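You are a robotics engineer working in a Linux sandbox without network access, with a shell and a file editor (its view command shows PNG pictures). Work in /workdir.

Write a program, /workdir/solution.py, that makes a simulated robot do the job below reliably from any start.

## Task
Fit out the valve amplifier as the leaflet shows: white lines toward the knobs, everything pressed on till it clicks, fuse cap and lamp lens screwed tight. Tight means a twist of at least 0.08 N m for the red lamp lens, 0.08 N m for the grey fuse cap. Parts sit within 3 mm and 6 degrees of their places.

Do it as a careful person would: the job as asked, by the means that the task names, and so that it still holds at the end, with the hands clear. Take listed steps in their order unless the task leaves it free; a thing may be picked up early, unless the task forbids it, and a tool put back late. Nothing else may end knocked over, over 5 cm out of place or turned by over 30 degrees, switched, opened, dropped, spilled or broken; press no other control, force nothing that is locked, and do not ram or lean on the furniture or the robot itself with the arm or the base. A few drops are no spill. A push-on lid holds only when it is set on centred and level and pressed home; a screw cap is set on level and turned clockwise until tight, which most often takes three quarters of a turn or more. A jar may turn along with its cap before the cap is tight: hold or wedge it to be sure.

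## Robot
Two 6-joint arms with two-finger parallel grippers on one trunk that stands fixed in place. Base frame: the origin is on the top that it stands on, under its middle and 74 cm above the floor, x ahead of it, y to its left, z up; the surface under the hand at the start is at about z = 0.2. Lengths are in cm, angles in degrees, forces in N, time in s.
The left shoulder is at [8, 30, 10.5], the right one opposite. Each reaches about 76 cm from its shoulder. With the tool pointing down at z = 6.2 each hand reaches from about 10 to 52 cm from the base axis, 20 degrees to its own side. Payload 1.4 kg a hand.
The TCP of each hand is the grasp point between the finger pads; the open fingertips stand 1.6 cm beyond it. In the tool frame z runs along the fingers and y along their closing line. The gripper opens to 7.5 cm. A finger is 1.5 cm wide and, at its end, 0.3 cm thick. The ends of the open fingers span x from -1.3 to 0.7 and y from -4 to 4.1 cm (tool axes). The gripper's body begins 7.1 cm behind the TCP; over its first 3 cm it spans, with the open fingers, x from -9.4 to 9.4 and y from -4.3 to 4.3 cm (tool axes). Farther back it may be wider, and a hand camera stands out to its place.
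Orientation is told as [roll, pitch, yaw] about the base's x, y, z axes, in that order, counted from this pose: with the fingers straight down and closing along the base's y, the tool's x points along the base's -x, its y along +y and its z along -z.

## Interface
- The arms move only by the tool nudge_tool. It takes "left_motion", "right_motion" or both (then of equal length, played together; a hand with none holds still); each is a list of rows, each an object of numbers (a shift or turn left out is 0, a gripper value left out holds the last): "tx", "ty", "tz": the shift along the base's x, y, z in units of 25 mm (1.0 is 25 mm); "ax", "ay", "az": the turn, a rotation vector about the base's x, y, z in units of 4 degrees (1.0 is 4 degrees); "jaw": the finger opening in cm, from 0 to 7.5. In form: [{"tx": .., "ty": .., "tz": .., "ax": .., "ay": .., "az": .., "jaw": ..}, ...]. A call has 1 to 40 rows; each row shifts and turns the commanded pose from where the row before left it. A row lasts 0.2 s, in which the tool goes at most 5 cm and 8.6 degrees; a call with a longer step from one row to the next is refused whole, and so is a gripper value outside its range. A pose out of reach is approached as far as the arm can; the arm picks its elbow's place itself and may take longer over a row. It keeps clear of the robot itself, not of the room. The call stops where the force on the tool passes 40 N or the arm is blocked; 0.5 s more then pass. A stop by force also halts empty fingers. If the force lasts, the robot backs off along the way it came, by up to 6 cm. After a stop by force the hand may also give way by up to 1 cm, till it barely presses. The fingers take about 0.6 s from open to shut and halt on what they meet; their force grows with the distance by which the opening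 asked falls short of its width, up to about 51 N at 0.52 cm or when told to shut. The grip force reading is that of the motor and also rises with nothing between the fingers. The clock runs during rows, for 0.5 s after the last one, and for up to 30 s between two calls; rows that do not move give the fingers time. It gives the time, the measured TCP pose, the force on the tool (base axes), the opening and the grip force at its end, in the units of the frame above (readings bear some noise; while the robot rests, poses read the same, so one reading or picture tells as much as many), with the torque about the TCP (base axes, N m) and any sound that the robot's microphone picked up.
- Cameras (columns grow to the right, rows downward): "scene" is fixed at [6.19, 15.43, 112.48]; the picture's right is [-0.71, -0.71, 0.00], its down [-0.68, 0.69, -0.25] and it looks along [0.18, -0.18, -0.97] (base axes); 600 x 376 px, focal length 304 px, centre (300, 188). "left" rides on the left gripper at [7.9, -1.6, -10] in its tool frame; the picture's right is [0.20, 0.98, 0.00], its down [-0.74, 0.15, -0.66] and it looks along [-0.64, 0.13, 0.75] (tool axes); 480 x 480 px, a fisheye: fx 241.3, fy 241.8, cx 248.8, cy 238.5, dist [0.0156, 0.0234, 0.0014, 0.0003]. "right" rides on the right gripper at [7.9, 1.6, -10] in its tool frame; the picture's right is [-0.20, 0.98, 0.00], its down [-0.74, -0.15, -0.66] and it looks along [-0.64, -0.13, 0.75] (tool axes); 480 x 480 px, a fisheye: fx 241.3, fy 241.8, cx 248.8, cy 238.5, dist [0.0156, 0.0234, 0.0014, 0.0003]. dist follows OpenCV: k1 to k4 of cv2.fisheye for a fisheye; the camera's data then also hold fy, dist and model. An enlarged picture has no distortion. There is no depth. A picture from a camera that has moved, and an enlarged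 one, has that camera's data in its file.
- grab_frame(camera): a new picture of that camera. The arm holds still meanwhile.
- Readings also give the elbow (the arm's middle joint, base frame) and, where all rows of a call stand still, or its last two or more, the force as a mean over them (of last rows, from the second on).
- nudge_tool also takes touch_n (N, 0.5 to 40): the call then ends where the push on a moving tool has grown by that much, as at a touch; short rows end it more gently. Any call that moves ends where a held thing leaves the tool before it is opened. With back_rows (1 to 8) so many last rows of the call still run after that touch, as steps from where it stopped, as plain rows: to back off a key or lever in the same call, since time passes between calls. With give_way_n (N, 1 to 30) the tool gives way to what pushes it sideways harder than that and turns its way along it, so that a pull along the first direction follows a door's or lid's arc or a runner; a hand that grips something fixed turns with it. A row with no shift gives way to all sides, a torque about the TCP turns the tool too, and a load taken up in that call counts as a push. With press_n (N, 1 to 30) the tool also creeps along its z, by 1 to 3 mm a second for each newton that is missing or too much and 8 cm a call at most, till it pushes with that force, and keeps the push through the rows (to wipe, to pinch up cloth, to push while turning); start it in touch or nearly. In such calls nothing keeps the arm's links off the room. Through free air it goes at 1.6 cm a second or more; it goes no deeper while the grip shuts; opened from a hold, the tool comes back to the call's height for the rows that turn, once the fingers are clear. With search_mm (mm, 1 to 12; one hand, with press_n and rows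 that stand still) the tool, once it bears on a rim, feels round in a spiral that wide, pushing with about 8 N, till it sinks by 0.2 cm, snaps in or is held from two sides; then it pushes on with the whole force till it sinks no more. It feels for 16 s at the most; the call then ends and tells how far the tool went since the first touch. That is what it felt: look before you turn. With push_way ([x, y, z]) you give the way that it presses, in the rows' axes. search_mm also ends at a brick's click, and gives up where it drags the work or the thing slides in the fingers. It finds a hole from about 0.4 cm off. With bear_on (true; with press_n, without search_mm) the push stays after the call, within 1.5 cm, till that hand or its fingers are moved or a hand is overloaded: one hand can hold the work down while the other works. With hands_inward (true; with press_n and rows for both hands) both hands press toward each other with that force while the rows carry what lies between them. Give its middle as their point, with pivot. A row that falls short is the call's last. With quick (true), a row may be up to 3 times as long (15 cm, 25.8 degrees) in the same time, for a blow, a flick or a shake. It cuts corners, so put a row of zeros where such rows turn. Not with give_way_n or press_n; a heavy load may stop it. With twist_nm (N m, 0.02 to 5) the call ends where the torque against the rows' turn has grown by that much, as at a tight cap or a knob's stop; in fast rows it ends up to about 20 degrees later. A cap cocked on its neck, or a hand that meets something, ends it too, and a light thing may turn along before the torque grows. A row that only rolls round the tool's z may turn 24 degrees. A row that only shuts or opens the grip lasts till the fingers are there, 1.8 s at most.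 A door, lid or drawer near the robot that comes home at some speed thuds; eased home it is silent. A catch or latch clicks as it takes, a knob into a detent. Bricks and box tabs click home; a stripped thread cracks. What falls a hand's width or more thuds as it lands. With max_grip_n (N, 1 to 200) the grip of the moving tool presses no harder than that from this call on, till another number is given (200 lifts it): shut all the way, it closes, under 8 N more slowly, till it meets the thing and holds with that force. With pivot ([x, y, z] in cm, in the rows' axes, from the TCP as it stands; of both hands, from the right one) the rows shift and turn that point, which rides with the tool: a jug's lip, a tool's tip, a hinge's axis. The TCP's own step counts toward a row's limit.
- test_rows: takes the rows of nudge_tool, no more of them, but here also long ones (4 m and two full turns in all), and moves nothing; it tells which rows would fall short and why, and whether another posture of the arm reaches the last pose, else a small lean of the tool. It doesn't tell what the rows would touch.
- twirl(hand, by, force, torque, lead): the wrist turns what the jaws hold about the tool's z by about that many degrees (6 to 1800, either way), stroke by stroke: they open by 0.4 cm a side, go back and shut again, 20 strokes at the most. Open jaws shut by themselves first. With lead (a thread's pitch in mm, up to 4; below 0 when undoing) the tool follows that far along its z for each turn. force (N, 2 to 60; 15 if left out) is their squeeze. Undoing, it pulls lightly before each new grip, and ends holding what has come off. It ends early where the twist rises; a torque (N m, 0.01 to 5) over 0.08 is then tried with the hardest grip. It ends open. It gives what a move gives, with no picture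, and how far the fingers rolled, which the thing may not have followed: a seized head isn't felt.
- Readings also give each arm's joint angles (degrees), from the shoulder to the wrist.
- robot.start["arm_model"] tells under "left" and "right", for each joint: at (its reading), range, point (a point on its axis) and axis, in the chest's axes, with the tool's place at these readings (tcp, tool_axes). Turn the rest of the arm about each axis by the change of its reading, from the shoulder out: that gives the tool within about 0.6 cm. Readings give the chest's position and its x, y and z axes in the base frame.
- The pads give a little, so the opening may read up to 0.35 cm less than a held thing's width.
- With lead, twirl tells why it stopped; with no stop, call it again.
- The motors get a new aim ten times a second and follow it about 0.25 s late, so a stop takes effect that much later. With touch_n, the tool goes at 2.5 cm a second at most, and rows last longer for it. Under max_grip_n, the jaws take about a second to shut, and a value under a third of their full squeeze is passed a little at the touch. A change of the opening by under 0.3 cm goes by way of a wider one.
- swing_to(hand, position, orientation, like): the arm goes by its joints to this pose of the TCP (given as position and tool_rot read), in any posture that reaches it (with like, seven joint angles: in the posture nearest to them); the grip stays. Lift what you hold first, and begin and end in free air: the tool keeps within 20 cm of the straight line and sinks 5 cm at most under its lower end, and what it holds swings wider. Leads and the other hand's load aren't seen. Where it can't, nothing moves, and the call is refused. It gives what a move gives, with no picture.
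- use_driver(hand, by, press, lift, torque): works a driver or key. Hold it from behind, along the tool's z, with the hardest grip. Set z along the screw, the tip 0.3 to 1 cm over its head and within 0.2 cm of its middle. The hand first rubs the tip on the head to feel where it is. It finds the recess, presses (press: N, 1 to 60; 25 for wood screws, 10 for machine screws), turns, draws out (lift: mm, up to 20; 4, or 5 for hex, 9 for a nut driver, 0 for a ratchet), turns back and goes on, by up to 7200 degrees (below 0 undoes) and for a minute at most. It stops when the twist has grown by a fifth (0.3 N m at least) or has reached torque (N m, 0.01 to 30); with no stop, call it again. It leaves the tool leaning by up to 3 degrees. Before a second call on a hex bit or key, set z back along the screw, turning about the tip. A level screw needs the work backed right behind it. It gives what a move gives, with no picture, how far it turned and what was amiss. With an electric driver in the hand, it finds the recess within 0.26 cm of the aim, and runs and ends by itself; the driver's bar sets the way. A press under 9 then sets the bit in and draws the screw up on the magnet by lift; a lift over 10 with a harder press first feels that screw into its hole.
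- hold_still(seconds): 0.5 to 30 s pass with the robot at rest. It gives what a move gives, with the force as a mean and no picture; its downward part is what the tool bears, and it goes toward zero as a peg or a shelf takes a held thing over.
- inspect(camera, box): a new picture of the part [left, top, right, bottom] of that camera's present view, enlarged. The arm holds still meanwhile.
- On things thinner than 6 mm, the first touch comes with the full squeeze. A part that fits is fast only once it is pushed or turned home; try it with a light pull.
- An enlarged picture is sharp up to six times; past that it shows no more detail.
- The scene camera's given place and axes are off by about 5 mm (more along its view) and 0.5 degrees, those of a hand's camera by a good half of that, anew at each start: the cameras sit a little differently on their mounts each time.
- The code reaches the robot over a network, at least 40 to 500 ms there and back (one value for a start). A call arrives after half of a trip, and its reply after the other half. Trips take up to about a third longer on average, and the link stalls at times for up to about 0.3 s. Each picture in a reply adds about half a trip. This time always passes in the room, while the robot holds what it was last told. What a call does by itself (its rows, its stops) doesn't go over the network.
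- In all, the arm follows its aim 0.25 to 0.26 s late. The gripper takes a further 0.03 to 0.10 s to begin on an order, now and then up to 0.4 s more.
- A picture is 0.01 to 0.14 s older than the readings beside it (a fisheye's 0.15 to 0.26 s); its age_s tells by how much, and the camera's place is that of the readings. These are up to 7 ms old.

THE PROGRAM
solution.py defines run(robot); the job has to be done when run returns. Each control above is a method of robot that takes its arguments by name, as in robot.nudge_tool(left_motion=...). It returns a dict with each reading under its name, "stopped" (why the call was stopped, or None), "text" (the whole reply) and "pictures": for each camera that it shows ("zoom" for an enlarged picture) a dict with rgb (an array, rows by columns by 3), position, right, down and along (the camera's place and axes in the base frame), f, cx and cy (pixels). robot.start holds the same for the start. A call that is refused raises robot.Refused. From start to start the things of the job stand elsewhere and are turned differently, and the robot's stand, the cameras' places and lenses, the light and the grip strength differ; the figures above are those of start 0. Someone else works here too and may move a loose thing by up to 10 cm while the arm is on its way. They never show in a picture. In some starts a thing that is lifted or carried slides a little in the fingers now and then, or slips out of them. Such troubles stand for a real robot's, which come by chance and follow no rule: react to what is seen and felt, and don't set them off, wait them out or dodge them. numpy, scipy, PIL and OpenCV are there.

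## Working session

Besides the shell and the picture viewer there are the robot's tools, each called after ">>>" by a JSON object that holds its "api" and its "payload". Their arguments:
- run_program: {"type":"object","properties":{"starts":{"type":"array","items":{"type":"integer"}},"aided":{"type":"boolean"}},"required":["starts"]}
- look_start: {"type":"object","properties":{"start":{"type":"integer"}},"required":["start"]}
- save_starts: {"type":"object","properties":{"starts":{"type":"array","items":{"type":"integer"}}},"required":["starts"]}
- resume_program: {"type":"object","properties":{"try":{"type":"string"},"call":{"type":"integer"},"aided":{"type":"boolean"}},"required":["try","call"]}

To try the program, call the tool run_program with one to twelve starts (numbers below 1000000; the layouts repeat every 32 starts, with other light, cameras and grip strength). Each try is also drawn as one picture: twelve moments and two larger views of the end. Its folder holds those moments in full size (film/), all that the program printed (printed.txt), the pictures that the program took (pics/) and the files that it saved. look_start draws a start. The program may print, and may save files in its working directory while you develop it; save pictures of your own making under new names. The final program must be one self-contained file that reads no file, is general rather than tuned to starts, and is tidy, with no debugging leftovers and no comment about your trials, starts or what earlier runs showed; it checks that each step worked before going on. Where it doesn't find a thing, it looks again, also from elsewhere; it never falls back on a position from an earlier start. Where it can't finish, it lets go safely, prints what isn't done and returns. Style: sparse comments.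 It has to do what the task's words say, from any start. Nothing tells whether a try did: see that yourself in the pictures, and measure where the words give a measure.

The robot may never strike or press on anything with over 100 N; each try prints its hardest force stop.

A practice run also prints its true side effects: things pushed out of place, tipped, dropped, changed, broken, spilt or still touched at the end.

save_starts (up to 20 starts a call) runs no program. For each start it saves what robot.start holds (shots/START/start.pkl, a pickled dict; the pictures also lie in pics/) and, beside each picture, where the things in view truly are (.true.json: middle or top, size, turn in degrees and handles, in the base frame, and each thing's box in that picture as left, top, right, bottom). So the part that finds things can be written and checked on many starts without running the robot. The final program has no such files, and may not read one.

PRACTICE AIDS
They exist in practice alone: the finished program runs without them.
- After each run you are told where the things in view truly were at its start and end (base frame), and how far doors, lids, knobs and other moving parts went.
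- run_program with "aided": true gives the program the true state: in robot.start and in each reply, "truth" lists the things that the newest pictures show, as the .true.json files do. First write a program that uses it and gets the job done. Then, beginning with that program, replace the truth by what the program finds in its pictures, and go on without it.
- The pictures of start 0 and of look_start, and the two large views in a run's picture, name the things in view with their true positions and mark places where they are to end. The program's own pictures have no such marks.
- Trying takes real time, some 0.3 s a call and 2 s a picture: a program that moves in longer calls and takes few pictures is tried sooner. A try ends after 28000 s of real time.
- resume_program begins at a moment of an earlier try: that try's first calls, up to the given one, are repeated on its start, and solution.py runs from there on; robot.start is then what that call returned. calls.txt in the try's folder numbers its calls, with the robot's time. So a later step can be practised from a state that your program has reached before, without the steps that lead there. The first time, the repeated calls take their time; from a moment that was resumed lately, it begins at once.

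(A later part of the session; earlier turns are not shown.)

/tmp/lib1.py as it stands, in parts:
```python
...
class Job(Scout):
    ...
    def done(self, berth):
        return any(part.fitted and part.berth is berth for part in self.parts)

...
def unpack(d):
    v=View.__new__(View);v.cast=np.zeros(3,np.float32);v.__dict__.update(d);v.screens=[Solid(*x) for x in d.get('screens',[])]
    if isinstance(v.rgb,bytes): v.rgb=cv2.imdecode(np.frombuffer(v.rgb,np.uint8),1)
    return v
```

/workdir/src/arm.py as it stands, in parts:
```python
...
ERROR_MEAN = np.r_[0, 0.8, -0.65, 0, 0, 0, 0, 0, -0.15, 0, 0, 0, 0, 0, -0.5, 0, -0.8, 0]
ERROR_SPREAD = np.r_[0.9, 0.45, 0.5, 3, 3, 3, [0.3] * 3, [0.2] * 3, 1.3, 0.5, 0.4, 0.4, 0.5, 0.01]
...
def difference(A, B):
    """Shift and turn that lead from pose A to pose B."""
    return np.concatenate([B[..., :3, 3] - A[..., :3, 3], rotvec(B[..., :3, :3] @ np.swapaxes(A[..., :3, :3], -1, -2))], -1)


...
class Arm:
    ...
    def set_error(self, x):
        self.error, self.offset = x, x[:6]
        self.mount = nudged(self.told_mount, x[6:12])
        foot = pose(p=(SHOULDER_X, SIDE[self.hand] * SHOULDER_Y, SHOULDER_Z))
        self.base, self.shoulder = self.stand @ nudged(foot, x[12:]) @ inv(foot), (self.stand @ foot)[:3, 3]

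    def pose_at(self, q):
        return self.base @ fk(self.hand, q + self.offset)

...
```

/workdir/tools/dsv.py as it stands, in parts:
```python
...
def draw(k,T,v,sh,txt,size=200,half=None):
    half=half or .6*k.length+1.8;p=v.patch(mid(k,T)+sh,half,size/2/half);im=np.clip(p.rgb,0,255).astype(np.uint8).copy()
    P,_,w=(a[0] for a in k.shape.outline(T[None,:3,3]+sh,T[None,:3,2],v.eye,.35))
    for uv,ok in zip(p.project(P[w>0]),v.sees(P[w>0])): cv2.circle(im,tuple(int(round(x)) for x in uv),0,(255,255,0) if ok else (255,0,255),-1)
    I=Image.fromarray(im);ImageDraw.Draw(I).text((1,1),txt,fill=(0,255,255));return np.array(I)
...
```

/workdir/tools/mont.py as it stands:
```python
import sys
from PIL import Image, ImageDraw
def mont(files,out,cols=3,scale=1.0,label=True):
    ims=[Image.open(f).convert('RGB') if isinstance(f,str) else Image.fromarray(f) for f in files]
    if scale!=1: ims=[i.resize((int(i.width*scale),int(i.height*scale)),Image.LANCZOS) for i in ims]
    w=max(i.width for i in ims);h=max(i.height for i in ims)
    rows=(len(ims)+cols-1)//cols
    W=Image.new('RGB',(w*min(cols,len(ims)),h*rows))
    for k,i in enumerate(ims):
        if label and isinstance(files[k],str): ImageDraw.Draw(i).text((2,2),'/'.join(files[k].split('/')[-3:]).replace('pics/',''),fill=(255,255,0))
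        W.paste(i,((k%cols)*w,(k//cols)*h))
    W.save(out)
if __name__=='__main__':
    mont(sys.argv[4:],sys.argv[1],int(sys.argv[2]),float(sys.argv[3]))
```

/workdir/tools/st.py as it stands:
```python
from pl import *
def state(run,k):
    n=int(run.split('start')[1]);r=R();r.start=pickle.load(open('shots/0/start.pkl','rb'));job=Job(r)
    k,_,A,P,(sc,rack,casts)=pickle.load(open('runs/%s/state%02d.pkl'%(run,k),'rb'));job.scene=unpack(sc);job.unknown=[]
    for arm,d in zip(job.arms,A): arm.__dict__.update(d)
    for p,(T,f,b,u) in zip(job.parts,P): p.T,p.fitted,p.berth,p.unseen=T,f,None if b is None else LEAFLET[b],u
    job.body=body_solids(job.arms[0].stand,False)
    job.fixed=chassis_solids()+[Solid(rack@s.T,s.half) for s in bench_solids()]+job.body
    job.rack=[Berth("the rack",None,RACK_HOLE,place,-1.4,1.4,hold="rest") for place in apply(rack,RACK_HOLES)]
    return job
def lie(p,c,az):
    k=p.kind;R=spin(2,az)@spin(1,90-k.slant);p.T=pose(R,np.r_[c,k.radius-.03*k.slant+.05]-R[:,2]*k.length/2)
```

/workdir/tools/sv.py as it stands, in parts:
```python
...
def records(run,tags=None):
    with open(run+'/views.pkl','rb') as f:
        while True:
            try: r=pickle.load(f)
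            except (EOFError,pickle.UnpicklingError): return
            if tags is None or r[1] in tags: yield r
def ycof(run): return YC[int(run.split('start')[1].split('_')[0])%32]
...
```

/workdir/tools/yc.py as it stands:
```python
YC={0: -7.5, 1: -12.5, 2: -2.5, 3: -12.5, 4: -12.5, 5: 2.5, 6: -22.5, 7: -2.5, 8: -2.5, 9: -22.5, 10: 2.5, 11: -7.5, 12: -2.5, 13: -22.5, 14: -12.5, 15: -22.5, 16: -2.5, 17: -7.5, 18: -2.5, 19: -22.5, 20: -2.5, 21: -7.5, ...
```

```bash
cd /workdir; cat tools/sv.py | cut -c1-200; cat > tools/rv.py <<'E'
from dsv import *
# rv.py RUN tag:n ...   draws the first record of each
run='runs/'+sys.argv[1];yc=ycof(run);want=[tuple(a.split(':')) for a in sys.argv[2:]];ims=[];done=set()
for n,tag,views,a,truth in records(run,tuple(set(w[0] for w in want))):
    if (tag,str(n)) in want and (tag,n) not in done:
        done.add((tag,n));k=KN[a[0]];V=[unpack(v) for v in views]
        T,sh=(a[2][0],a[2][2]) if tag in('measure','check') else (a[2][1],a[2][2])
        for v,s in zip(V,sh): ims.append(draw(k,T,v,s,'%s %d'%(tag,n),330,.6*k.length+2.5))
mont(ims,'/tmp/a.png',4)
E
rm -f /tmp/a.png; OMP_NUM_THREADS=1 python3 tools/rv.py 039_start195 pick:827 pick:923 verify:848 pick:1107 measure:1121 measure:1146 measure:1168 measure:1254
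```

```text
import sys,glob;sys.path[:0]=['/tmp','tools']
from lib1 import *
from mont import mont
from yc import YC
def tpose(t,yc):
    k=NAMES[t['name']];tilt=t.get('tilt') or 0
    R=spin(2,t['yaw']-90) if tilt<30 else spin(2,t['yaw']-90)@spin(1,tilt)
    return k,pose(R,np.array(t['centre'])-[35,yc,0]-R[:,2]*k.length/2),tilt
def load(run,f='data'):
    d=pickle.load(open(run+'/'+f+'.pkl','rb'));n=int(run.split('start')[1]);yc=YC[n%32]
    return [unpack(v) for v in d['views']],[tpose(t,yc) for t in d['truth'] if t['name'] in NAMES],d
def load_old(run):
    d=pickle.load(open(run+'/data2.pkl','rb'));yc=d['yc'];V=[]
    for s in d['survey']:
        v=unpack(s[1]);v.screens=chassis_solids()+bench_solids()+body_solids(pose(p=(-35,-yc,0)),False);v.doubt=.3 if s[0]=='scene' else .12
        for h in SIDE:
            J=chain(h,s[2][h])[1]-[35,yc,0];v.screens+=[rod(a,b,5) for a,b in zip(J[:2],J[1:])]
        V.append(v)
    return V,[tpose(t,yc) for t in d['truth'] if t['name'] in NAMES],d
def all_sets():
    for r in sorted(glob.glob('runs/015_*/data2.pkl')): yield (r[5:-10],)+load_old(r[:-10])
    for r in ['runs/019_start%d'%n for n in (32,33,34,35)]: yield (r[5:],)+load(r)
    for r in sorted(glob.glob('runs/*/survey.pkl')): yield (r[5:-11],)+load(r[:-11],'survey')
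KINDS=(CAPACITOR,SMALL,TALL,BIG,CAN,CAP,LENS,BIG_KNOB,KNOB,FUSE);KN={k.name:k for k in KINDS};SN=dict(zip(KINDS,'C r T B can cap lens K k f'.split()))
def records(run,tags=None):
    with open(run+'/views.pkl','rb') as f:
        while True:
            try: r=pickle.load(f)
            except (EOFError,pickle.UnpicklingError): return
            if tags is None or r[1] in tags: yield r
def ycof(run): return YC[int(run.split('start')[1].split('_')[0])%32]
def mid(k,T): return apply(T,(0,0,k.length/2))
def tdist(k,T,truth,yc):
    L=[mid(k,T)-(np.array(t['centre'])-[35,yc,0]) for t in truth or [] if NAMES.get(t['name']) is k]
    return min(L,key=np.linalg.norm) if L else np.ones(3)*99
def cam_of(v):
    if v.doubt==.07: return 'S'
    f=[s for s in v.screens if len(s.half)==3 and abs(s.half[0]-1.15)<.01 and np.linalg.norm(s.T[:3,3]-v.eye)<17]
    f.sort(key=lambda s:abs(apply(inv(s.T),v.eye)[0]-8.3)+abs(apply(inv(s.T),v.eye)[2]+11.1))
    return 'L' if f and f[0].T[:3,1]@(v.eye-(f[0].T[:3,3]+f[1].T[:3,3])/2)<0 else 'R'
import os
CASTS=pickle.load(open('/tmp/casts.pkl','rb')) if os.path.exists('/tmp/casts.pkl') else {}
def uncast(name,V):
    for v in V:
        if not v.cast.any(): v.cast=CASTS.get((name.rsplit('_',1)[0],cam_of(v)),v.cast)
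    return V
```

View /tmp/a.png

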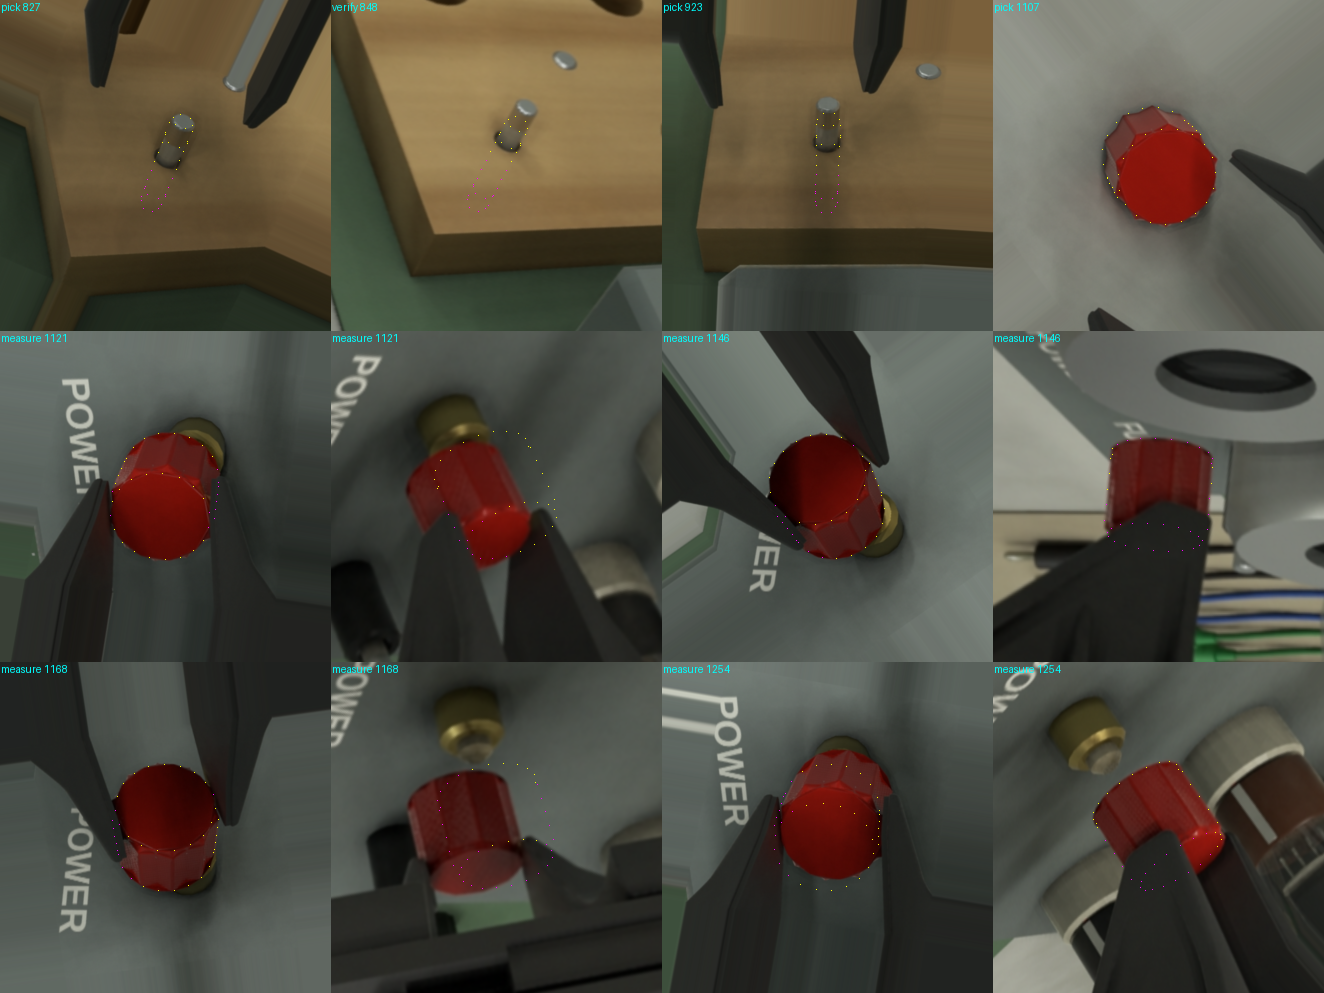

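```bash
cd /workdir; grep -h " cal " runs/039_start*/log.txt | cut -c1-40 | tr '\n' ' '; echo; for r in runs/039_start* runs/037_start*; do echo -n "$r "; grep -c "press False" $r/log.txt | tr '\n' ' '; grep -E "^\[.* pick 1 " $r/log.txt | sed 's/.*sh \[\([^]]*\)\].*/\1/' | awk '{d=sqrt($1*$1+$2*$2+$3*$3); s+=d; if(d>m)m=d; n++} END{printf "pick sh mean %.2f max %.2f\n", s/n, m}'; done; cat src/shape.py
```

```text
[31 46s p11] cal right 8 [57 81s p19] cal left 8 [31 40s p11] cal right 8 [56 73s p19] cal left 8 [31 42s p11] cal right 8 [57 78s p19] cal left 8 [31 43s p11] cal right 8 [56 80s p19] cal left 8 [31 43s p11] cal right 8 [56 75s p19] cal left 8 [31 45s p11] cal right 8 [57 80s p19] cal left 8 [31 43s p11] cal right 8 [56 79s p19] cal left 8 [31 49s p11] cal right 8 [56 88s p19] cal left 7 [31 52s p11] cal right 8 [56 94s p19] cal left 8 [31 40s p11] cal right 8 [56 72s p19] cal left 8 [31 44s p11] cal right 8 [56 83s p19] cal left 8 [31 43s p11] cal right 8 [56 81s p19] cal left 8 
runs/039_start161 2 pick sh mean 0.31 max 0.57
runs/039_start172 1 pick sh mean 0.23 max 0.48
runs/039_start173 1 pick sh mean 0.33 max 0.79
runs/039_start174 1 pick sh mean 0.32 max 0.54
runs/039_start175 0 pick sh mean 0.27 max 0.45
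runs/039_start176 0 pick sh mean 0.26 max 0.59
runs/039_start177 0 pick sh mean 0.21 max 0.43
runs/039_start178 0 pick sh mean 0.24 max 0.38
runs/039_start179 0 pick sh mean 0.26 max 0.57
runs/039_start180 0 pick sh mean 0.23 max 0.50
runs/039_start181 0 pick sh mean 0.30 max 0.55
runs/039_start195 9 pick sh mean 0.49 max 1.04
runs/037_start160 0 pick sh mean 0.31 max 0.61
runs/037_start161 0 pick sh mean 0.31 max 0.78
runs/037_start162 0 pick sh mean 0.19 max 0.39
runs/037_start163 0 pick sh mean 0.30 max 0.93
runs/037_start164 0 pick sh mean 0.31 max 0.72
runs/037_start165 1 pick sh mean 0.23 max 0.40
runs/037_start166 0 pick sh mean 0.26 max 0.54
runs/037_start167 0 pick sh mean 0.29 max 1.00
runs/037_start168 0 pick sh mean 0.22 max 0.61
runs/037_start169 0 pick sh mean 0.23 max 0.66
runs/037_start170 0 pick sh mean 0.27 max 0.63
runs/037_start171 0 pick sh mean 0.26 max 0.63


class Shape:
    """A round thing as a camera sees it; s runs along its axis.

    rings are (s, radius, weight), flanks (weight, s, radius, s, radius, ...), opaque stretches (s, s, radius)."""

    def __init__(self, rings, flanks, opaque):
        self.rings, self.flanks, self.opaque = rings, flanks, opaque
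        self.tables = {}

    def table(self, spacing):
        if spacing not in self.tables:
            rows = []
            for s, r, weight in self.rings:
                count = max(6, round(2 * math.pi * r / spacing))
                rows += [(s, r, 2 * math.pi * (k + 0.5) / count, 0, 0, weight) for k in range(count)]
            for weight, *line in self.flanks:
                s, r = np.array(line, float).reshape(-1, 2).T
                run = np.r_[0, np.cumsum(np.hypot(np.diff(s), np.diff(r)))]
                count = max(1, round(run[-1] / spacing))
                for at in (np.arange(count) + 0.5) / count * run[-1]:
                    slope = (np.diff(r) / np.diff(s))[np.searchsorted(run, at) - 1]
                    rows += [(np.interp(at, run, s), np.interp(at, run, r), 0, slope, side, weight) for side in (1, -1)]
            self.tables[spacing] = np.array(rows, np.float32).T
        return self.tables[spacing]

    def hidden(self, p, d):
        return np.any([behind(p, d, a + 0.03, b - 0.03, r - 0.04) for a, b, r in self.opaque], 0)

    def outline(self, foot, axis, eye, spacing):
        """For N poses: points on the visible edges, the directions across these edges, and weights."""
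        s, r, angle, slope, side, weight = self.table(spacing)
        R, out, high = facing(foot, axis, eye)
        graze = (r + slope * (high - s)) / out
        cos = np.where(side == 0, np.cos(angle), np.clip(graze, -1, 1))
        sin = np.where(side == 0, np.sin(angle), side * np.sqrt(1 - cos * cos))
        p = np.stack([r * cos, r * sin, s + 0 * cos])
        d = np.stack([out - p[0], -p[1], high - p[2]])
        across = np.stack([cos, sin, np.where(side == 0, -(cos * d[0] + sin * d[1]) / (d[2] + 1e-6), -slope)], -1)
        weight = weight * ((side == 0) | (np.abs(graze) < 1)) * ~self.hidden(p, d)
        return foot[:, None] + np.moveaxis(p, 0, -1) @ R, unit(across) @ R, weight


class Cluster:
    """Several shapes that stand at fixed offsets from one foot."""

    def __init__(self, members):
        self.members = members

    def outline(self, foot, axis, eye, spacing):
        outlines = [shape.outline(foot + offset, axis, eye, spacing) for shape, offset in self.members]
        return [np.concatenate(each, 1) for each in zip(*outlines)]


def near(T, shift, turn):
    """What is known of a pose that lies within about so many cm and degrees of T."""
    doubt = np.r_[np.broadcast_to(shift, 3), np.broadcast_to(turn, 3)]
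    return lambda X: difference(T, X) / doubt


def facing(foot, axis, eye):
    """Axes (as rows) of round things with x toward the eye, and the eye's distance from and along each axis."""
    high = ((eye - foot) * axis).sum(-1, keepdims=True)
    x = eye - foot - high * axis + 1e-6
    out = np.linalg.norm(x, axis=-1, keepdims=True)
    return np.stack([x / out, np.cross(axis, x / out), axis], 1), out, high


def edge_profiles(view, P, across, step, span):
    """The change of colour at each of 2 * span + 1 steps across an outline."""
    uv = view.project(P)
    ahead = view.project(P + across * step) - uv
    aside = view.project(P + np.cross(across, unit(view.eye - P)) * step) - uv
    pixels = step * view.scale(P.mean(0))
    grid = (uv[:, None, None] + ahead[:, None, None] * np.arange(-span - 1, span + 2)[:, None, None]
            + aside[:, None, None] * np.array([-1, 0, 1])[:, None] * max(1.5, 2 / pixels))
    tone = view.tones(grid, 0.7 * pixels).mean(2)
    return np.linalg.norm((tone[:, 2:] - tone[:, :-2]) / tone.mean(1, keepdims=True), axis=-1) / min(1.0, pixels)


def align(shape, views, T, known, reaches, spacing=0.2):
    """Moves a shape's pose onto the edges in the views; known(T) is what else is known, as weighted misfits.

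    Each view may be off by its doubt. Returns the pose, the share of the outline that lies on edges,
    and how far the shape appears shifted in each view."""
    rng = np.random.default_rng(0)
    span, size, share = 10, 6 + 3 * len(views), 0.0
    doubt = np.repeat([view.doubt for view in views], 3)
    shifts = np.zeros(size - 6)
    for reach in reaches:
        J, rises, weights = [], [], []
        for k, view in enumerate(views):
            P, across, weight = (a[0] for a in shape.outline(T[None, :3, 3], T[None, :3, 2], view.eye, spacing))
            ok = (weight > 0) & view.sees(P)
            if ok.sum() > 5:
                P, across = P[ok], across[ok]
                step = max(reach / span, 0.4 / view.scale(P.mean(0)))
                rises.append(edge_profiles(view, P + shifts[3 * k:3 * k + 3], across, step, span))
                J.append(np.c_[across, np.radians(np.cross(P - T[:3, 3], across)), np.kron(np.eye(len(views))[k], across)] / step)
                weights.append(weight[ok])
        if not J:
            return T, 0.0, shifts.reshape(-1, 3)
        J, rise, weight = np.concatenate(J), np.concatenate(rises), np.concatenate(weights)
        before, mid, after, rows = rise[:, :-2], rise[:, 1:-1], rise[:, 2:], np.arange(len(J))
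        crest = (mid >= before) & (mid > after)
        at = np.arange(1 - span, span) + crest * 0.5 * (before - after) / (before - 2 * mid + after - 1e-9)
        strength = crest * mid / (0.5 * mid + 0.5 * mid.max(1, keepdims=True) + 0.04)
        miss = known(T)
        K = np.stack([known(nudged(T, d)) - miss for d in np.eye(6) * 0.01], 1) / 0.01
        K, miss = block_diag(K, np.diag(1 / doubt)), np.r_[miss, shifts / doubt]
        damping = (J.T @ J / len(J) + np.eye(size) * 0.1) / span ** 2
        spread = np.linalg.inv(K.T @ K + 8 * damping)
        x = -spread @ K.T @ miss
        if reach > 0.15:
            grid = np.arange(-span, span + 0.1, 0.5)
            gain = (strength[:, :, None] * np.exp(-0.5 * ((at[:, :, None] - grid) / 1.4) ** 2)).max(1)
            gain[:, [0, -1]] = 0
            for _ in range(6):
                tries = x + rng.normal(size=(250, size)) @ np.linalg.cholesky(spread).T
                tries[0] = x
                cell = np.clip(np.rint((tries @ J.T + span) * 2), 0, len(grid) - 1).astype(int)
                score = gain[rows, cell] @ weight - 0.5 * ((tries @ K.T + miss) ** 2).sum(1)
                best = tries[np.argsort(-score)[:20]]
                x, spread = best[:8].mean(0), 0.4 * spread + 0.6 * np.cov(best.T)
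        for width in (2.5, 2.0, 1.5, 1.2, 1.2):
            pull = strength * np.exp(-0.5 * ((at - (J @ x)[:, None]) / width) ** 2)
            aim, trust = at[rows, pull.argmax(1)], pull.max(1) * weight
            x = np.linalg.solve(0.3 * (J.T * trust) @ J + K.T @ K + damping, 0.3 * (J.T * trust) @ aim - K.T @ miss)
        T, shifts, share = nudged(T, x), shifts + x[6:], trust.sum() / weight.sum()
    return T, share, shifts.reshape(-1, 3)


def white_line(kind, views, T):
    """The turn about its axis that brings a pose's x onto the part's white line, or None; and the sides seen bare."""
    low, high, radius = kind.line
    angle, s = np.meshgrid(np.radians(np.arange(360)), np.linspace(low, high, 24), indexing="ij")
    p = np.stack([radius * np.cos(angle), radius * np.sin(angle), s])
    P, half = apply(T, np.moveaxis(p, 0, -1)), round(math.degrees(0.18 / radius))
    best, turn, bare = 0.0, None, np.zeros(360, bool)
    for view in views:
        d = apply(inv(T), view.eye)[:, None, None] - p
        square = (d[0] * p[0] + d[1] * p[1]) / np.hypot(d[0], d[1]) / radius
        seen = (square > 0.25) & ~kind.shape.hidden(p, d) & view.sees(P)
        tone = np.log(view.tones(view.project(P), 0.7).min(-1))
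        rise = (np.roll(tone, -4, 0) - np.roll(tone, 4, 0)) * (np.roll(seen, -4, 0) & np.roll(seen, 4, 0))
        rise = rise.sum(1) / np.maximum((rise != 0).sum(1), 5)
        score = np.sqrt(np.maximum(np.roll(rise, half), 0) * np.maximum(-np.roll(rise, -half), 0))
        top, plain = score.argmax(), (seen & (square > 0.35)).sum(1) >= 8
        bare |= np.roll(plain, half + 4) & np.roll(plain, -half - 4) & (view.scale(T[:3, 3]) > 22)
        if score[top] > 0.4 and score[top] * square[top, 0] > best:
            around = np.arange(-5, 6)
            pull = np.maximum(score[(top + around) % 360] - 0.6 * score[top], 0)
            best, turn = score[top] * square[top, 0], (top + pull @ around / pull.sum() + 180) % 360 - 180
    return turn, bare
```

```bash
cd /workdir; cat > /tmp/c.py <<'E'
import sys;sys.path[:0]=['tools','/tmp']
from st import *
np.set_printoptions(precision=2,suppress=True,linewidth=200)
for run in sys.argv[1:]:
    job=state(run,0)
    for arm in job.arms:
        q,T,white=map(np.array,zip(*arm.sights))
        d=difference(T,arm.pose_at(q)@arm.mount);r=(white@d[...,None])[...,0]
        print(run,arm.hand,'res',np.linalg.norm(r,axis=1).round(1),'z',((arm.error-ERROR_MEAN)/ERROR_SPREAD).round(1))
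E
OMP_NUM_THREADS=1 python3 /tmp/c.py 039_start195 039_start173 039_start177 037_start163 037_start167; grep -E "^\[.* (pick |reg )" runs/039_start195/log.txt | awk '/ pick [A-Za-z]/{printf "\n%s %s %s %s %s %s %s: ", $5,$6,$7,$8,$9,$10,""} / pick 1/{sub(/.*sh /,""); sub(/ ERR.*/,""); printf "%s", $0} / reg /{sub(/.*reg /,""); sub(/ way.*/,""); if(n++<400) printf " %s", $0}' | cut -c1-200
```

```text
039_start195 left res [2.8 2.9 2.1 3.  2.1 1.6 1.7 2.3] z [ 0.5 -0.9 -0.3  0.1 -0.7  2.   1.1 -0.8 -0.8  0.3 -0.6 -0.  -0.   0.8  0.4  0.9  0.8  0. ]
039_start195 right res [ 2.7  5.8 23.4 41.5  7.8  5.4  4.5  5.7] z [-0.4 -0.6 -1.7 -1.7  0.3  1.1  1.4  0.8 -3.1  2.5 -2.5 -0.1 -1.7 -0.1 -1.   0.   0.3 -0. ]
039_start173 left res [1.9 2.9 1.5 3.7 2.3 2.  2.  1.4] z [-0.7 -0.3  0.6  0.8  0.8  0.1  0.2 -1.   0.6 -0.4  0.3  0.1  0.6 -1.1  0.   0.5 -0.1 -0. ]
039_start173 right res [1.7 2.9 2.4 2.6 2.1 2.1 3.3 5.7] z [ 0.2 -1.6 -1.2 -0.4 -0.2 -0.7  1.7  0.2 -1.   0.2  1.5  0.  -0.7 -0.6 -0.   0.7  1.3  0. ]
039_start177 left res [3.  3.1 2.5 2.1 1.8 1.6 1.9 1.1] z [-0.4  0.1 -0.5  1.5  0.3 -0.1  0.1  0.7 -0.3 -0.7 -0.6 -0.1  0.9 -1.3 -0.6  1.  -0.  -0. ]
039_start177 right res [1.5 4.3 5.7 3.4 4.8 6.2 6.3 5.6] z [ 0.6 -0.3 -1.7  0.1 -0.6 -0.5 -0.8 -0.1  2.8  1.2 -0.4  0.  -0.5 -1.4 -0.1 -0.1  0.4  0. ]
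037_start163 left res [2.9 1.6 2.3 3.2 1.7 1.4 1.4 1.5] z [ 0.2 -0.8 -0.4  0.1 -0.7  2.   1.2 -0.1 -1.2 -1.1  1.1 -0.1  0.1  2.1  0.4  0.8  0.8  0. ]
037_start163 right res [ 2.7  4.3 18.2  2.5  2.   8.2  2.3  4.8] z [ 0.1 -0.3 -0.7 -2.   0.1  0.8  1.6 -0.5 -2.2  0.1 -0.7  0.  -2.1  0.2  0.9 -0.1  0.7  0. ]
037_start167 left res [1.5 2.9 1.  3.4 2.9 2.2 2.2 3.9] z [-0.7 -0.7 -0.4  0.2  1.2 -0.9  0.  -0.7  0.8 -0.4  0.3  0.1  0.1 -1.1  0.3 -0.1  0.6 -0. ]
037_start167 right res [1.9 1.2 3.4 1.9 3.2 1.8 2.  1.9] z [-0.2 -1.3 -1.9 -0.8  0.4 -2.   0.  -0.3 -0.2  0.1  0.6  0.1 -1.2 -1.5  0.1 -1.2  1.5 -0. ]

C[3.3 29.4 5.0] right turn30 tilt40 : [.44 .22 .24]  [.27 .12 .10] 0.55 [.04 -.01 .00] 0.61
C[4.4 37.2 4.4] left turn-140 tilt20 : [.15 .09 .02]  [.22 .10 .12] 0.91 [.81 -.21 .23] 0.91 [.17 .10 .13] 0.91 [.86 -.18 .24] 0.87 [.15 .03 .15] 0.89 [-.85 -.09 .03] 0.20 [.43 .27 .17] 0.86 [.24 .15 
C[-9.8 29.4 5.0] right turn50 tilt30 : [.76 .22 .11]  [.39 -.07 .14] 0.57 [.06 -.09 .02] 0.61
r[-2.0 37.5 4.1] left turn-60 tilt20 : [.06 -.02 .04]  [.05 -.02 .03] 0.58 [.23 -.18 .02] 0.47
r[-19.9 27.9 4.5] right turn70 tilt30 : [.33 .41 -.11]  [.42 .05 .16] 0.49 [.00 -.04 .03] 0.50 [.40 .11 .13] 0.51 [.01 -.05 .04] 0.57
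can[14.8 -28.0 4.3] right turn170 tilt40 : [.16 .14 .25]  [.16 -.11 .05] 0.51 [-.05 .13 .08] 0.55
can[-22.0 -25.5 4.4] right turn110 tilt10 : [.52 .72 .13] 
can[-24.9 7.1 4.3] right turn80 tilt30 : [.04 .44 .13]  [.10 -.04 .06] 0.51 [.03 .03 -.13] 0.27
B[-22.0 19.1 1.8]L84 left turn160 tilt-70 : [-.01 -.06 .20] 
B[-21.1 19.5 2.9]L62 left turn-50 tilt50 : [.29 -.01 -1.00]  [.03 -.11 .07] 0.59 [.05 .09 .33] 0.51
B[24.0 33.3 1.9]L4 left turn170 tilt110 : [.28 -.00 -.00] 
B[-25.4 24.6 1.9]L-30 right turn30 tilt60 : [.74 .54 .23]  [.11 .05 .08] 0.56 [.06 .05 -.01] 0.61 [-.17 .11 .08] 0.56 [.19 .30 .08] 0.93 [.12 .06 .09] 0.94
B[9.9 29.4 6.4] left turn-140 tilt20 : [-.26 -.16 .01]  [.28 .09 .07] 0.90 [.40 .22 .13] 0.94
B[-9.8 29.4 6.4] right turn10 tilt30 : [.51 .27 .17]  [.20 .11 .05] 0.57 [.07 .11 -.02] 0.63
T[18.4 24.8 1.4]L6 left turn175 tilt105 : [.06 -.15 .18] 
T[-25.1 26.6 1.5]L-29 left turn-180 tilt65 : [-.04 .06 .14]  [.22 .19 -.10] 0.93 [.02 .42 -.12] 0.94 [.20 .12 -.06] 0.94 [.60 .18 .17] 0.93
T[-3.4 23.0 5.6] right turn10 tilt30 : [.75 .02 .28]  [.13 .17 .07] 0.57 [.02 -.07 -.02] 0.57
f[-9.7 23.0 1.8] right turn-110 tilt20 : [.43 .12 .33] 
f[-9.6 23.1 1.8] right turn-80 tilt20 : [.62 -.37 .26] 
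f[15.7 -23.9 .4]L89 right turn85 tilt-90 : [.58 -.01 -.02] 
f[-9.0 23.2 1.8] right turn-140 tilt20 : [-.03 .25 .15]  [.10 .37 .24] 0.70 [-.02 .04 .02] 0.69
lens[-20.2 -15.4 1.0] right turn140 tilt-10 : [.40 .46 .31]  [-.01 -.23 .09] 0.76 [-.05 -.20 -.13] 0.58 [-.05 .14 .06] 0.22 [.00 .00 .00] 0.00 [.05 -.13 -.17] 0.66 [-.02 .12 .03] 0.31 [.05 -.13 -.14] 
cap[8.9 -27.0 1.2] right turn170 tilt20 : [-.04 .12 .44] 
cap[8.9 -27.0 1.3] right turn140 tilt20 : [.22 .29 .28]  [.20 .38 .19] 0.57 [.13 .11 -.10] 0.73
K[9.3 -43.5 1.0] right turn150 tilt20 : [.04 .06 .27]  [-.00 .02 .00] 0.34 [.12 .08 -.08] 0.55
k[.0 -28.8 1.1] right turn160 tilt15 : [.38 .22 .20]  [.05 .06 .07] 0.44 [.03 -.08 .01] 0.46 [-.01 .00 -.02] 0.29 [-.05 -.08 -.08] 0.44 [.01 .08 -.00] 0.30 [.07 -.02 .01] 0.51
k[-24.5 -.1 1.1] left turn80 tilt20 : [-.08 -.12 -.06]  [-.11 -.20 .10] 0.66 [.00 .00 .00] 0.00
```

```bash
cd /workdir; cat > /tmp/c.py <<'E'
import sys,glob;sys.path[:0]=['tools','/tmp']
from st import *
np.set_printoptions(precision=2,suppress=True,linewidth=220)
def fit(arm):
    q,T,white=map(np.array,zip(*arm.sights))
    def misfit(x):
        arm.set_error(x)
        return np.r_[(white @ difference(T, arm.pose_at(q) @ arm.mount)[..., None]).ravel(), (x - ERROR_MEAN) / ERROR_SPREAD]
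    r=misfit(least_squares(misfit, arm.error, loss="soft_l1", f_scale=2.0, x_scale=ERROR_SPREAD).x)
    return np.linalg.norm(r[:-18].reshape(-1,6),axis=1)
Z=[];W=[]
for f in sorted(glob.glob('runs/03[2-9]*/state00.pkl')):
    run=f.split('/')[1]
    try: job=state(run,0)
    except Exception as e: continue
    for arm in job.arms:
        r=fit(arm);W.append(r.max());q=np.array([s[0] for s in arm.sights]);P0=arm.pose_at(q)[:,:3,3]
        if r.max()>7:
            r0=r
            while r.max()>7 and len(r)>5:
                arm.sights.pop(r.argmax());r=fit(arm)
            print(run,arm.hand,r0.round(0),'->',r.round(1),'tool moved %.2f'%np.linalg.norm(arm.pose_at(q)[:,:3,3]-P0,axis=1).mean())
        Z.append((arm.error-ERROR_MEAN)/ERROR_SPREAD)
Z=np.array(Z);print(len(Z),Z.mean(0),Z.std(0),np.percentile(W,[50,75,90,95]),sep='\n')
E
OMP_NUM_THREADS=1 python3 /tmp/c.py; cat src/bench.py | sed -n 1,114p
```

```text
033_start71 left [ 1.  4.  3.  4.  4.  3.  2. 13.] -> [0.9 3.4 2.5 3.4 3.1 2.7 2. ] tool moved 0.07
033_start84 left [ 2.  4.  2.  2.  3.  3.  1. 11.] -> [1.4 3.8 2.4 1.3 2.1 2.6 1.8] tool moved 0.05
033_start86 right [ 2.  3.  2.  2.  2.  2. 12.  3.] -> [2.2 1.6 2.4 1.4 1.4 1.6 1.5] tool moved 0.08
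033_start88 right [ 3.  3.  3.  4.  3.  1. 13.  3.] -> [3.1 2.9 3.1 4.3 2.4 1.7 1.4] tool moved 0.06
033_start93 right [30. 40. 15. 29. 10. 21.] -> [18.  13.8 41.1 12.9 12.7] tool moved 1.08
033_start94 right [2. 3. 4. 2. 8. 3. 5. 2.] -> [1.9 2.5 3.  1.6 2.2 4.2 1.9] tool moved 0.08
033_start99 right [ 3.  5. 31. 89.  7.  6.  6.  2.] -> [4.9 1.7 3.3 1.3 6.5 1.4] tool moved 0.13
034_start128 right [2. 3. 7. 5. 6. 1. 3. 6.] -> [1.7 2.1 5.2 6.3 1.7 3.1 4.6] tool moved 0.06
034_start131 right [ 2.  2.  4.  1. 12. 13.  5.  5.] -> [2.  0.8 2.5 1.2 6.2 3.3] tool moved 0.07
034_start132 right [2. 3. 8. 2. 1. 4. 2. 1.] -> [1.8 1.9 1.6 0.9 3.2 1.8 1.9] tool moved 0.08
034_start133 left [ 2.  4. 11.  2.  3.  2.  1.  4.] -> [1.9 3.2 1.1 2.9 1.9 1.1 3. ] tool moved 0.08
034_start139 right [2. 3. 4. 3. 2. 8. 3. 3.] -> [1.3 2.6 3.4 2.4 2.4 1.8 2.1] tool moved 0.16
034_start145 right [2. 2. 6. 2. 2. 8. 4. 3.] -> [1.6 2.2 5.5 2.  2.4 2.6 1.9] tool moved 0.11
034_start146 left [1. 5. 2. 3. 2. 7. 1. 4.] -> [1.1 3.4 2.1 2.3 2.4 1.9 3.5] tool moved 0.15
034_start154 right [3. 3. 2. 2. 4. 8. 1. 1.] -> [1.8 2.  1.2 1.9 3.3 0.7 1.8] tool moved 0.12
037_start160 right [1. 3. 8. 6. 3. 7. 6. 5.] -> [1.1 3.7 4.8 1.6 3.4 3.1] tool moved 0.16
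037_start163 right [ 3.  4. 18.  3.  2.  8.  2.  5.] -> [3.3 2.8 2.5 1.8 6.7 1.7 5. ] tool moved 0.15
037_start164 right [3. 3. 7. 2. 1. 4. 2. 2.] -> [2.3 2.1 1.4 1.1 3.  2.3 2.5] tool moved 0.07
037_start165 left [3. 2. 3. 3. 3. 7. 2. 2.] -> [3.9 2.2 2.9 2.6 1.4 2.  1.9] tool moved 0.03
037_start169 left [8. 3. 3. 2. 3. 3. 2. 2.] -> [2.2 1.7 2.2 2.6 2.6 2.1 1.7] tool moved 0.06
039_start174 right [ 3.  4.  3. 10.  4.  3.  1.  2.] -> [2.3 4.  2.  3.1 3.  2.1 1.5] tool moved 0.09
039_start195 right [ 3.  6. 23. 41.  8.  5.  5.  6.] -> [4.8 2.2 1.5 5.3 1.4 6.1] tool moved 0.53
96
[ 0.05 -0.32 -0.36  0.1   0.01  0.04  0.23 -0.06  0.04  0.03 -0.25  0.01 -0.07 -0.05  0.24 -0.14  0.28  0.  ]
[0.59 0.8  1.56 0.81 0.47 0.82 0.86 0.6  1.02 1.03 1.01 0.09 0.82 1.05 0.55 2.18 0.58 0.01]
[ 4.92  6.68 10.78 12.62]


# All places are told in the bench frame: on the table under the middle of the chassis, knobs toward -x.
MAT, DECK, SOCKET_TOP, RACK_TOP = 0.2, 6.25, 7.75, 2.0
SOCKETS = np.array([(x, y, SOCKET_TOP) for x, y in
                    ((0.8, 12.6), (0.8, 6.6), (0.8, 0.2), (0.8, -6.4), (0.8, -12.6), (7.8, 3.0), (7.8, -3.0))])
FRONT = np.array([(-6.8, y, DECK) for y in (11.8, 5.65, 0.0, -6.2, -12.2)])
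RACK_HOLES = np.array([(x, y, RACK_TOP) for x in (-9.6, -3.2, 3.2, 9.6) for y in (23.0, 29.4)][1:])
GAP = 13.75  # x of the gap between the chassis and the leaflet's stand
FUSE_HOLE = pose(p=(-9.6, 23.0, MAT))  # the rack's narrow hole


def lattice(centre, half, step):
    """A level grid of points; rows run along x, columns along y."""
    gx, gy = (np.arange(-round(h / step), round(h / step) + 1) * step for h in np.broadcast_to(half, 2))
    return np.stack(np.meshgrid(gx, gy, [0.0], indexing="ij"), -1)[:, :, 0] + centre


def peak(score):
    """Offset of a map's highest point from the map's middle, in cells, and its height."""
    at = np.array(np.unravel_index(score.argmax(), score.shape))
    fine = np.zeros(2)
    if (at > 0).all() and (at < np.array(score.shape) - 1).all():
        for k, line in enumerate((score[at[0] - 1:at[0] + 2, at[1]], score[at[0], at[1] - 1:at[1] + 2])):
            fine[k] = 0.5 * (line[0] - line[2]) / (line[0] - 2 * line[1] + line[2] - 1e-9)
    return at + fine - (np.array(score.shape) - 1) / 2, float(score.max())


def draw_socket():
    x, y, _ = np.moveaxis(lattice(0, 2.2, 0.02), -1, 0)
    r = np.hypot(x, y)
    face = np.where(r < 1.6, 1.0, 0.55)
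    for a in np.radians(22.5 + 45 * np.arange(8)):
        face[np.hypot(x - 0.875 * np.cos(a), y - 0.875 * np.sin(a)) < 0.16] = 0.25
    face[(r < 0.43) | ((x < 0) & (x > -0.68) & (abs(y) < 0.16))] = 0.28
    face[(x < -1.12) & (x > -1.48) & (abs(y) < 0.1)] = 0.3
    return face.astype(np.float32)


SOCKET_FACE = draw_socket()


def match_socket(view, place, reach, step, half):
    """Pixel of the empty socket nearest to a place, and how well it matches."""
    blur = max(0.6 * step, 0.9 * np.linalg.norm(place - view.eye) / view.f[0])
    cells = (lattice(0, half, step) / 0.02 + 110).astype(np.float32)
    face = cv2.remap(cv2.GaussianBlur(SOCKET_FACE, (0, 0), blur / 0.02), cells[..., 1], cells[..., 0], cv2.INTER_LINEAR)
    seen = view.read(view.project(lattice(place, round(half / step) * step + reach, step)))[..., 1].astype(np.float32)
    off, score = peak(cv2.matchTemplate(seen, face, cv2.TM_CCOEFF_NORMED))
    uv = view.project(place + np.r_[off * step, 0])
    return uv, score * view.inside(uv, 1.2 * view.f[0] / np.linalg.norm(place - view.eye))


def sight_sockets(view, places, reach, doubt):
    """Corrects the view's pose by the empty sockets; gives those found and their pixels."""
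    first = view.T
    for reach, step, half, least in ((reach, 0.1, 2.0, 0.6), (0.8, 0.1, 1.8, 0.7), (0.25, 0.05, 1.15, 0.8)):
        uv, score = map(np.array, zip(*(match_socket(view, p, reach, step, half) for p in places)))
        ok = score > least
        if ok.sum() < 4:
            view.T = first
            return None
        pixel = step * view.f[0] / np.linalg.norm(places.mean(0) - view.eye) * min(1.0, reach / 2)
        fit = least_squares(lambda x: np.r_[(view.project(places[ok], nudged(first, x)) - uv[ok]).ravel() / pixel,
                                            x / np.repeat(doubt, 3)], np.zeros(6), loss="soft_l1")
        view.T = nudged(first, fit.x)
    ok[ok] = np.abs(fit.fun[:-6]).reshape(-1, 2).max(1) < 10
    return (places[ok], uv[ok]) if ok.sum() >= 4 else None


def pale_spots(view, middle, half, step):
    """A map of how much each place looks like a socket from afar."""
    uv = view.project(lattice(middle, half, step))
    grey = np.log(view.read(uv)[..., :2].mean(-1) + 10).astype(np.float32)
    r = np.linalg.norm(lattice(0, 2.7, step), axis=-1)
    disc, ring = r < 1.5, (r > 2.0) & (r < 2.7)
    return np.float32(np.clip(cv2.filter2D(grey, -1, disc / disc.sum() - ring / ring.sum()), -0.1, 0.2) * view.inside(uv))


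def face_sockets(view, doubt):
    """Turns a view, by up to about so many degrees, till the pattern of the sockets falls on pale spots."""
    step, middle, half = 0.3, SOCKETS.mean(0), np.array([18, 27])
    turns = np.random.default_rng(0).normal(0, doubt / 2, (10000, 3))
    rays = (SOCKETS - view.eye) @ rot(turns)
    hits = view.eye - middle + rays * (SOCKET_TOP - view.eye[2]) / rays[..., 2:]
    score = view.read(((hits[..., :2] + half) / step)[..., ::-1], pale_spots(view, middle, half, step)).sum(1)
    view.T = nudged(view.T, np.r_[0, 0, 0, turns[np.argmax(score - 0.1 * (turns ** 2).sum(1) / doubt ** 2)]])


def guess_chassis(view):
    """Likely poses of the chassis before the robot, best first, from the pattern of pale sockets."""
    step, middle = 0.3, np.array([38.0, 0.0, SOCKET_TOP])
    spot, found = pale_spots(view, middle, (30, 66), step), []
    for turn in range(-60, 61, 3):
        shifts = np.round(SOCKETS @ spin(2, turn).T / step).astype(int)
        total = sum(np.roll(spot, -s[:2], (0, 1)) for s in shifts)
        off, score = peak(cv2.GaussianBlur(total, (0, 0), 1))
        found.append((score, pose(spin(2, turn), np.r_[middle[:2] + off * step, 0])))
    return [T for _, T in sorted(found, key=lambda f: -f[0])]


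def sight_rack(view):
    """How far the rack stands off its usual place beside the chassis, from the pattern of its dark holes."""
    step, middle = 0.1, RACK_HOLES.mean(0)
    tone = np.log(view.tones(view.project(lattice(middle, (17, 10), step)), 1.0)[..., 0])
    r = np.linalg.norm(lattice(0, 1.5, step), axis=-1)
    hole, rim = (r > 0.6) & (r < 1.0), (r > 1.15) & (r < 1.5)
    spot = np.clip(cv2.filter2D(tone, -1, rim / rim.sum() - hole / hole.sum()), 0, 0.8)
    found = []
    for turn in np.arange(-6, 6.1, 0.5):
        cells = ((RACK_HOLES - middle) @ spin(2, turn).T)[:, :2] / step + (170, 100)
        off, score = peak(sum(cv2.getRectSubPix(spot, (57, 57), (j, i)) for i, j in cells))
        found.append((score, pose(spin(2, turn), middle + np.r_[off * step, 0]) @ pose(p=-middle)))
    return max(found, key=lambda each: each[0])[1]
```

```bash
cd /workdir; grep -n "^def \|^class " src/find.py; sed -n '/^def at_rest/,$p' src/find.py; cat src/berths.py | sed -n '/^class Part/,$p'
```

```text
3:def colour_cast(view):
10:def features(view, blur):
20:def edge_fit(kind, foot, axis, view, maps, shown):
37:def colour_fit(kind, foot, axis, view, maps, shown):
55:def gather(fit, sets, views, blur):
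73:def colour_score(sums):
79:def edge_score(sums):
83:def likeness(kind, T, views, shifts):
95:def ground(P):
101:def lean(P):
107:def foot_height(kind, P):
112:def grounded(kind, T):
120:def resting_poses(kind, cells, step, lying):
138:def propose(wanted, views, cells):
157:def at_rest(kind, T, aside, up=0.3, turn=3.0):
165:def examine(kind, T, views):
176:def prove(kind, T, views, known, reach=1.0):
182:def scrutinise(kind, T, views):
199:def in_view(kind, T, view):
205:def overlap(kind, T, other, U):
def at_rest(kind, T, aside, up=0.3, turn=3.0):
    """What is known of a part that rests about so many cm from a pose."""
    middle = pose(p=(0, 0, kind.length / 2))
    turn = turn * np.array((1, 1, 0.3) if abs(T[2, 2]) > 0.9 else (2, 2, 2.7))
    known = near(T @ middle, (aside, aside, up), turn)
    return lambda X: known(X @ middle)


def examine(kind, T, views):
    """Refines a rough pose in the views that show it best; gives its likeness and the pose."""
    spots = apply(T, kind.balls[:, :3]) + 0.7 * kind.radius * UP
    worth = np.array([view.sees(spots).mean() * min(view.scale(spots[0]) - 4, 10) / (1 + view.doubt) for view in views])
    views = [views[k] for k in np.argsort(-worth)[:4] if worth[k] > 0.3 * worth.max()]
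    if worth.max() < 1:
        return 0.0, T
    T, _, shifts = align(kind.sketch, views, T, at_rest(kind, T, 0.4), (1.2, 0.5), 0.3 * min(kind.radius, 1))
    return likeness(kind, T, views, shifts), T


def prove(kind, T, views, known, reach=1.0):
    """Fits a part to near views: how well they bear it out (over 0 if it is there), its pose, and the views' shifts."""
    T, share, shifts = align(kind.shape, views, T, known, (reach, 0.4 * reach, 0.15), 0.15 * min(1.0, 2 * kind.radius))
    return share - kind.least_share + 0.1 * math.log(likeness(kind, T, views, shifts) / 0.15 + 1e-3), T, shifts


def scrutinise(kind, T, views):
    """Like prove, for a part that rests about a pose; a lying one is also tried shifted, swung and end for end."""
    starts, best, base = [T], (-np.inf,), min(2.4, kind.length / 2)
    if T[2, 2] < 0.9:
        starts += [backed(T, share * kind.length) for share in (0.12, -0.12)]
        for height, turn in ((base, 180), (kind.length / 2, 180), (base, 18), (base, -18)):
            pivot = pose(p=apply(T, height * UP))
            starts.append(pivot @ pose(spin(2, turn)) @ inv(pivot) @ T)
    elif len(views) > 1:
        starts += [raised(T, 0.5), raised(T, 1.0)]
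    for start in starts:
        if best[0] < 0.17:
            fit = prove(kind, start, views, at_rest(kind, start, 0.4, 0.1 if T[2, 2] > 0.9 else 0.2))
            best = fit if fit[0] > best[0] + 0.03 else best
    return best


def in_view(kind, T, view):
    """The share of a part's outline that a view shows."""
    P, _, weight = kind.shape.outline(T[None, :3, 3], T[None, :3, 2], view.eye, 0.3)
    return (view.sees(P) * weight).sum() / weight.sum()


def overlap(kind, T, other, U):
    gaps = np.linalg.norm(apply(T, kind.balls[:, :3])[:, None] - apply(U, other.balls[:, :3]), axis=-1)
    return (gaps < 0.8 * (kind.balls[:, 3:] + other.balls[:, 3])).any()
class Part:
    """One part: its pose, if known, and the sides on which its white line may yet be."""

    def __init__(self, kind):
        self.kind, self.fitted, self.seats, self.grasps, self.rakes = kind, False, {}, {}, 0
        self.missed, self.tried, self.racked, self.searches = np.full(3, np.inf), [], [], 0
        self.forget()

    def forget(self):
        self.T, self.berth = None, None
        self.unseen = np.full(360, self.kind.line is not None)

    @property
    def middle(self):
        return apply(self.T, self.kind.length / 2 * UP)

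    @property
    def upright(self):
        return self.T[2, 2] > 0.9

    def solids(self, T=None):
        T = self.T if T is None else T
        return [Solid(T @ pose(p=(0, 0, (a + b) / 2)), (r, (b - a) / 2)) for a, b, r in self.kind.body]

    def failures(self, T):
        """How often the work has gone wrong about each of the tool poses."""
        return sum(np.linalg.norm((T - failed) * (1, 1, 1, 0.1), axis=(-2, -1)) < 0.6 for failed in self.tried)

    def find_line(self, views, T):
        """The pose turned so that its x points to the white line, or else to where that most likely is."""
        if not self.kind.line:
            return T, True
        turn, bare = white_line(self.kind, views, T)
        if turn is not None:
            self.unseen[:] = False
            return T @ pose(spin(2, turn)), True
        if self.unseen.any() or bare[0]:
            self.unseen = self.unseen & ~bare if (self.unseen & ~bare).any() else ~bare
            turn = int(np.argmax(np.cos(np.radians(np.arange(360)[:, None] - np.flatnonzero(self.unseen))).sum(1) + 999 * self.unseen))
            self.unseen, T = np.roll(self.unseen, -turn), T @ pose(spin(2, turn))
        return T, False
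```

```bash
cd /workdir; for r in runs/03[2-9]*; do grep -A1 -E " pick f\[" $r/log.txt | grep "pick 1" | sed "s#.*proof#${r#runs/} #; s/ERR.*//" ; done | awk '{printf "%s %s %s | ", $1,$2,$3} END{print ""}' | sed 's/_start/:/g'; grep -c "SNAG the fuse" runs/03[2-9]*/log.txt | grep -v ":0"; cat runs/03[4-9]*/log.txt | grep -o "SNAG.*" | sed 's/@.* \([a-z_]*\):[0-9]*$/@\1/; s/the .* is not where/X is not where/' | sort | uniq -c | sort -rn
```

```text
032:65 0.15 (65/25) | 032:72 0.19 (68/25) | 032:74 0.15 (64/23) | 032:76 0.21 (69/28) | 032:78 0.11 (61/22) | 032:80 0.18 (67/26) | 032:83 0.11 (60/25) | 032:84 0.17 (69/20) | 032:89 0.20 (71/21) | 032:91 0.08 (56/26) | 033:70 0.06 (56/23) | 033:71 0.22 (70/28) | 033:79 0.08 (57/25) | 033:84 0.15 (68/18) | 033:86 -0.01 (49/23) | 033:88 0.15 (65/24) | 033:92 0.16 (65/24) | 033:93 -0.48 (28/1) | 033:93 -0.74 (21/0) | 033:94 0.09 (61/19) | 033:95 0.10 (60/23) | 033:98 0.19 (68/26) | 033:99 0.14 (63/24) | 034:128 0.10 (61/21) | 034:131 0.10 (60/23) | 034:132 0.18 (69/21) | 034:133 0.24 (73/25) | 034:137 0.16 (66/23) | 034:139 0.20 (69/23) | 034:141 0.00 (51/21) | 034:146 0.16 (68/19) | 034:149 0.15 (65/22) | 034:154 0.07 (56/25) | 037:160 0.16 (66/22) | 037:161 0.11 (60/24) | 037:162 0.17 (68/21) | 037:163 0.16 (66/23) | 037:164 0.16 (65/25) | 037:165 0.14 (64/23) | 037:166 0.12 (61/25) | 037:167 0.16 (65/25) | 037:168 0.20 (68/28) | 037:169 0.14 (65/21) | 037:170 0.13 (63/23) | 037:171 0.07 (58/21) | 039:161 0.09 (58/26) | 039:172 0.21 (70/24) | 039:173 0.13 (63/24) | 039:174 0.16 (67/21) | 039:175 0.13 (62/25) | 039:176 0.20 (70/24) | 039:177 0.16 (67/22) | 039:178 0.20 (68/29) | 039:179 0.04 (53/25) | 039:180 0.16 (68/20) | 039:181 0.07 (58/22) | 039:195 0.08 (59/21) | 039:195 -0.40 (39/1) | 039:195 -1.24 (0/0) | 039:195 0.06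 (56/23) | 
runs/032_start72/log.txt:1
runs/033_start93/log.txt:4
runs/039_start195/log.txt:4
     35 SNAG the right arm would come too near the robot's body @vet
     20 SNAG out of the left arm's reach @line
     19 SNAG X is not where it was @pick
     17 SNAG the small red valve does not come up @lift
      9 SNAG X is not where it was @fetch
      6 SNAG X is not where it was @rake
      4 SNAG the left arm would come too near the robot's body @vet
      3 SNAG X is not where it was @study
      2 SNAG the right arm was stopped on its way @travel
      2 SNAG the left arm was stopped on its way @travel
      2 SNAG a part has slipped from the left hand @follow
      1 SNAG the red lamp lens does not go on @insert
      1 SNAG out of the right arm's reach @line
      1 SNAG no place to put the small red valve down @put_down
      1 SNAG no place to put the big brown valve down @put_downgrep: runs/038_start163/log.txt: No such file or directory
```

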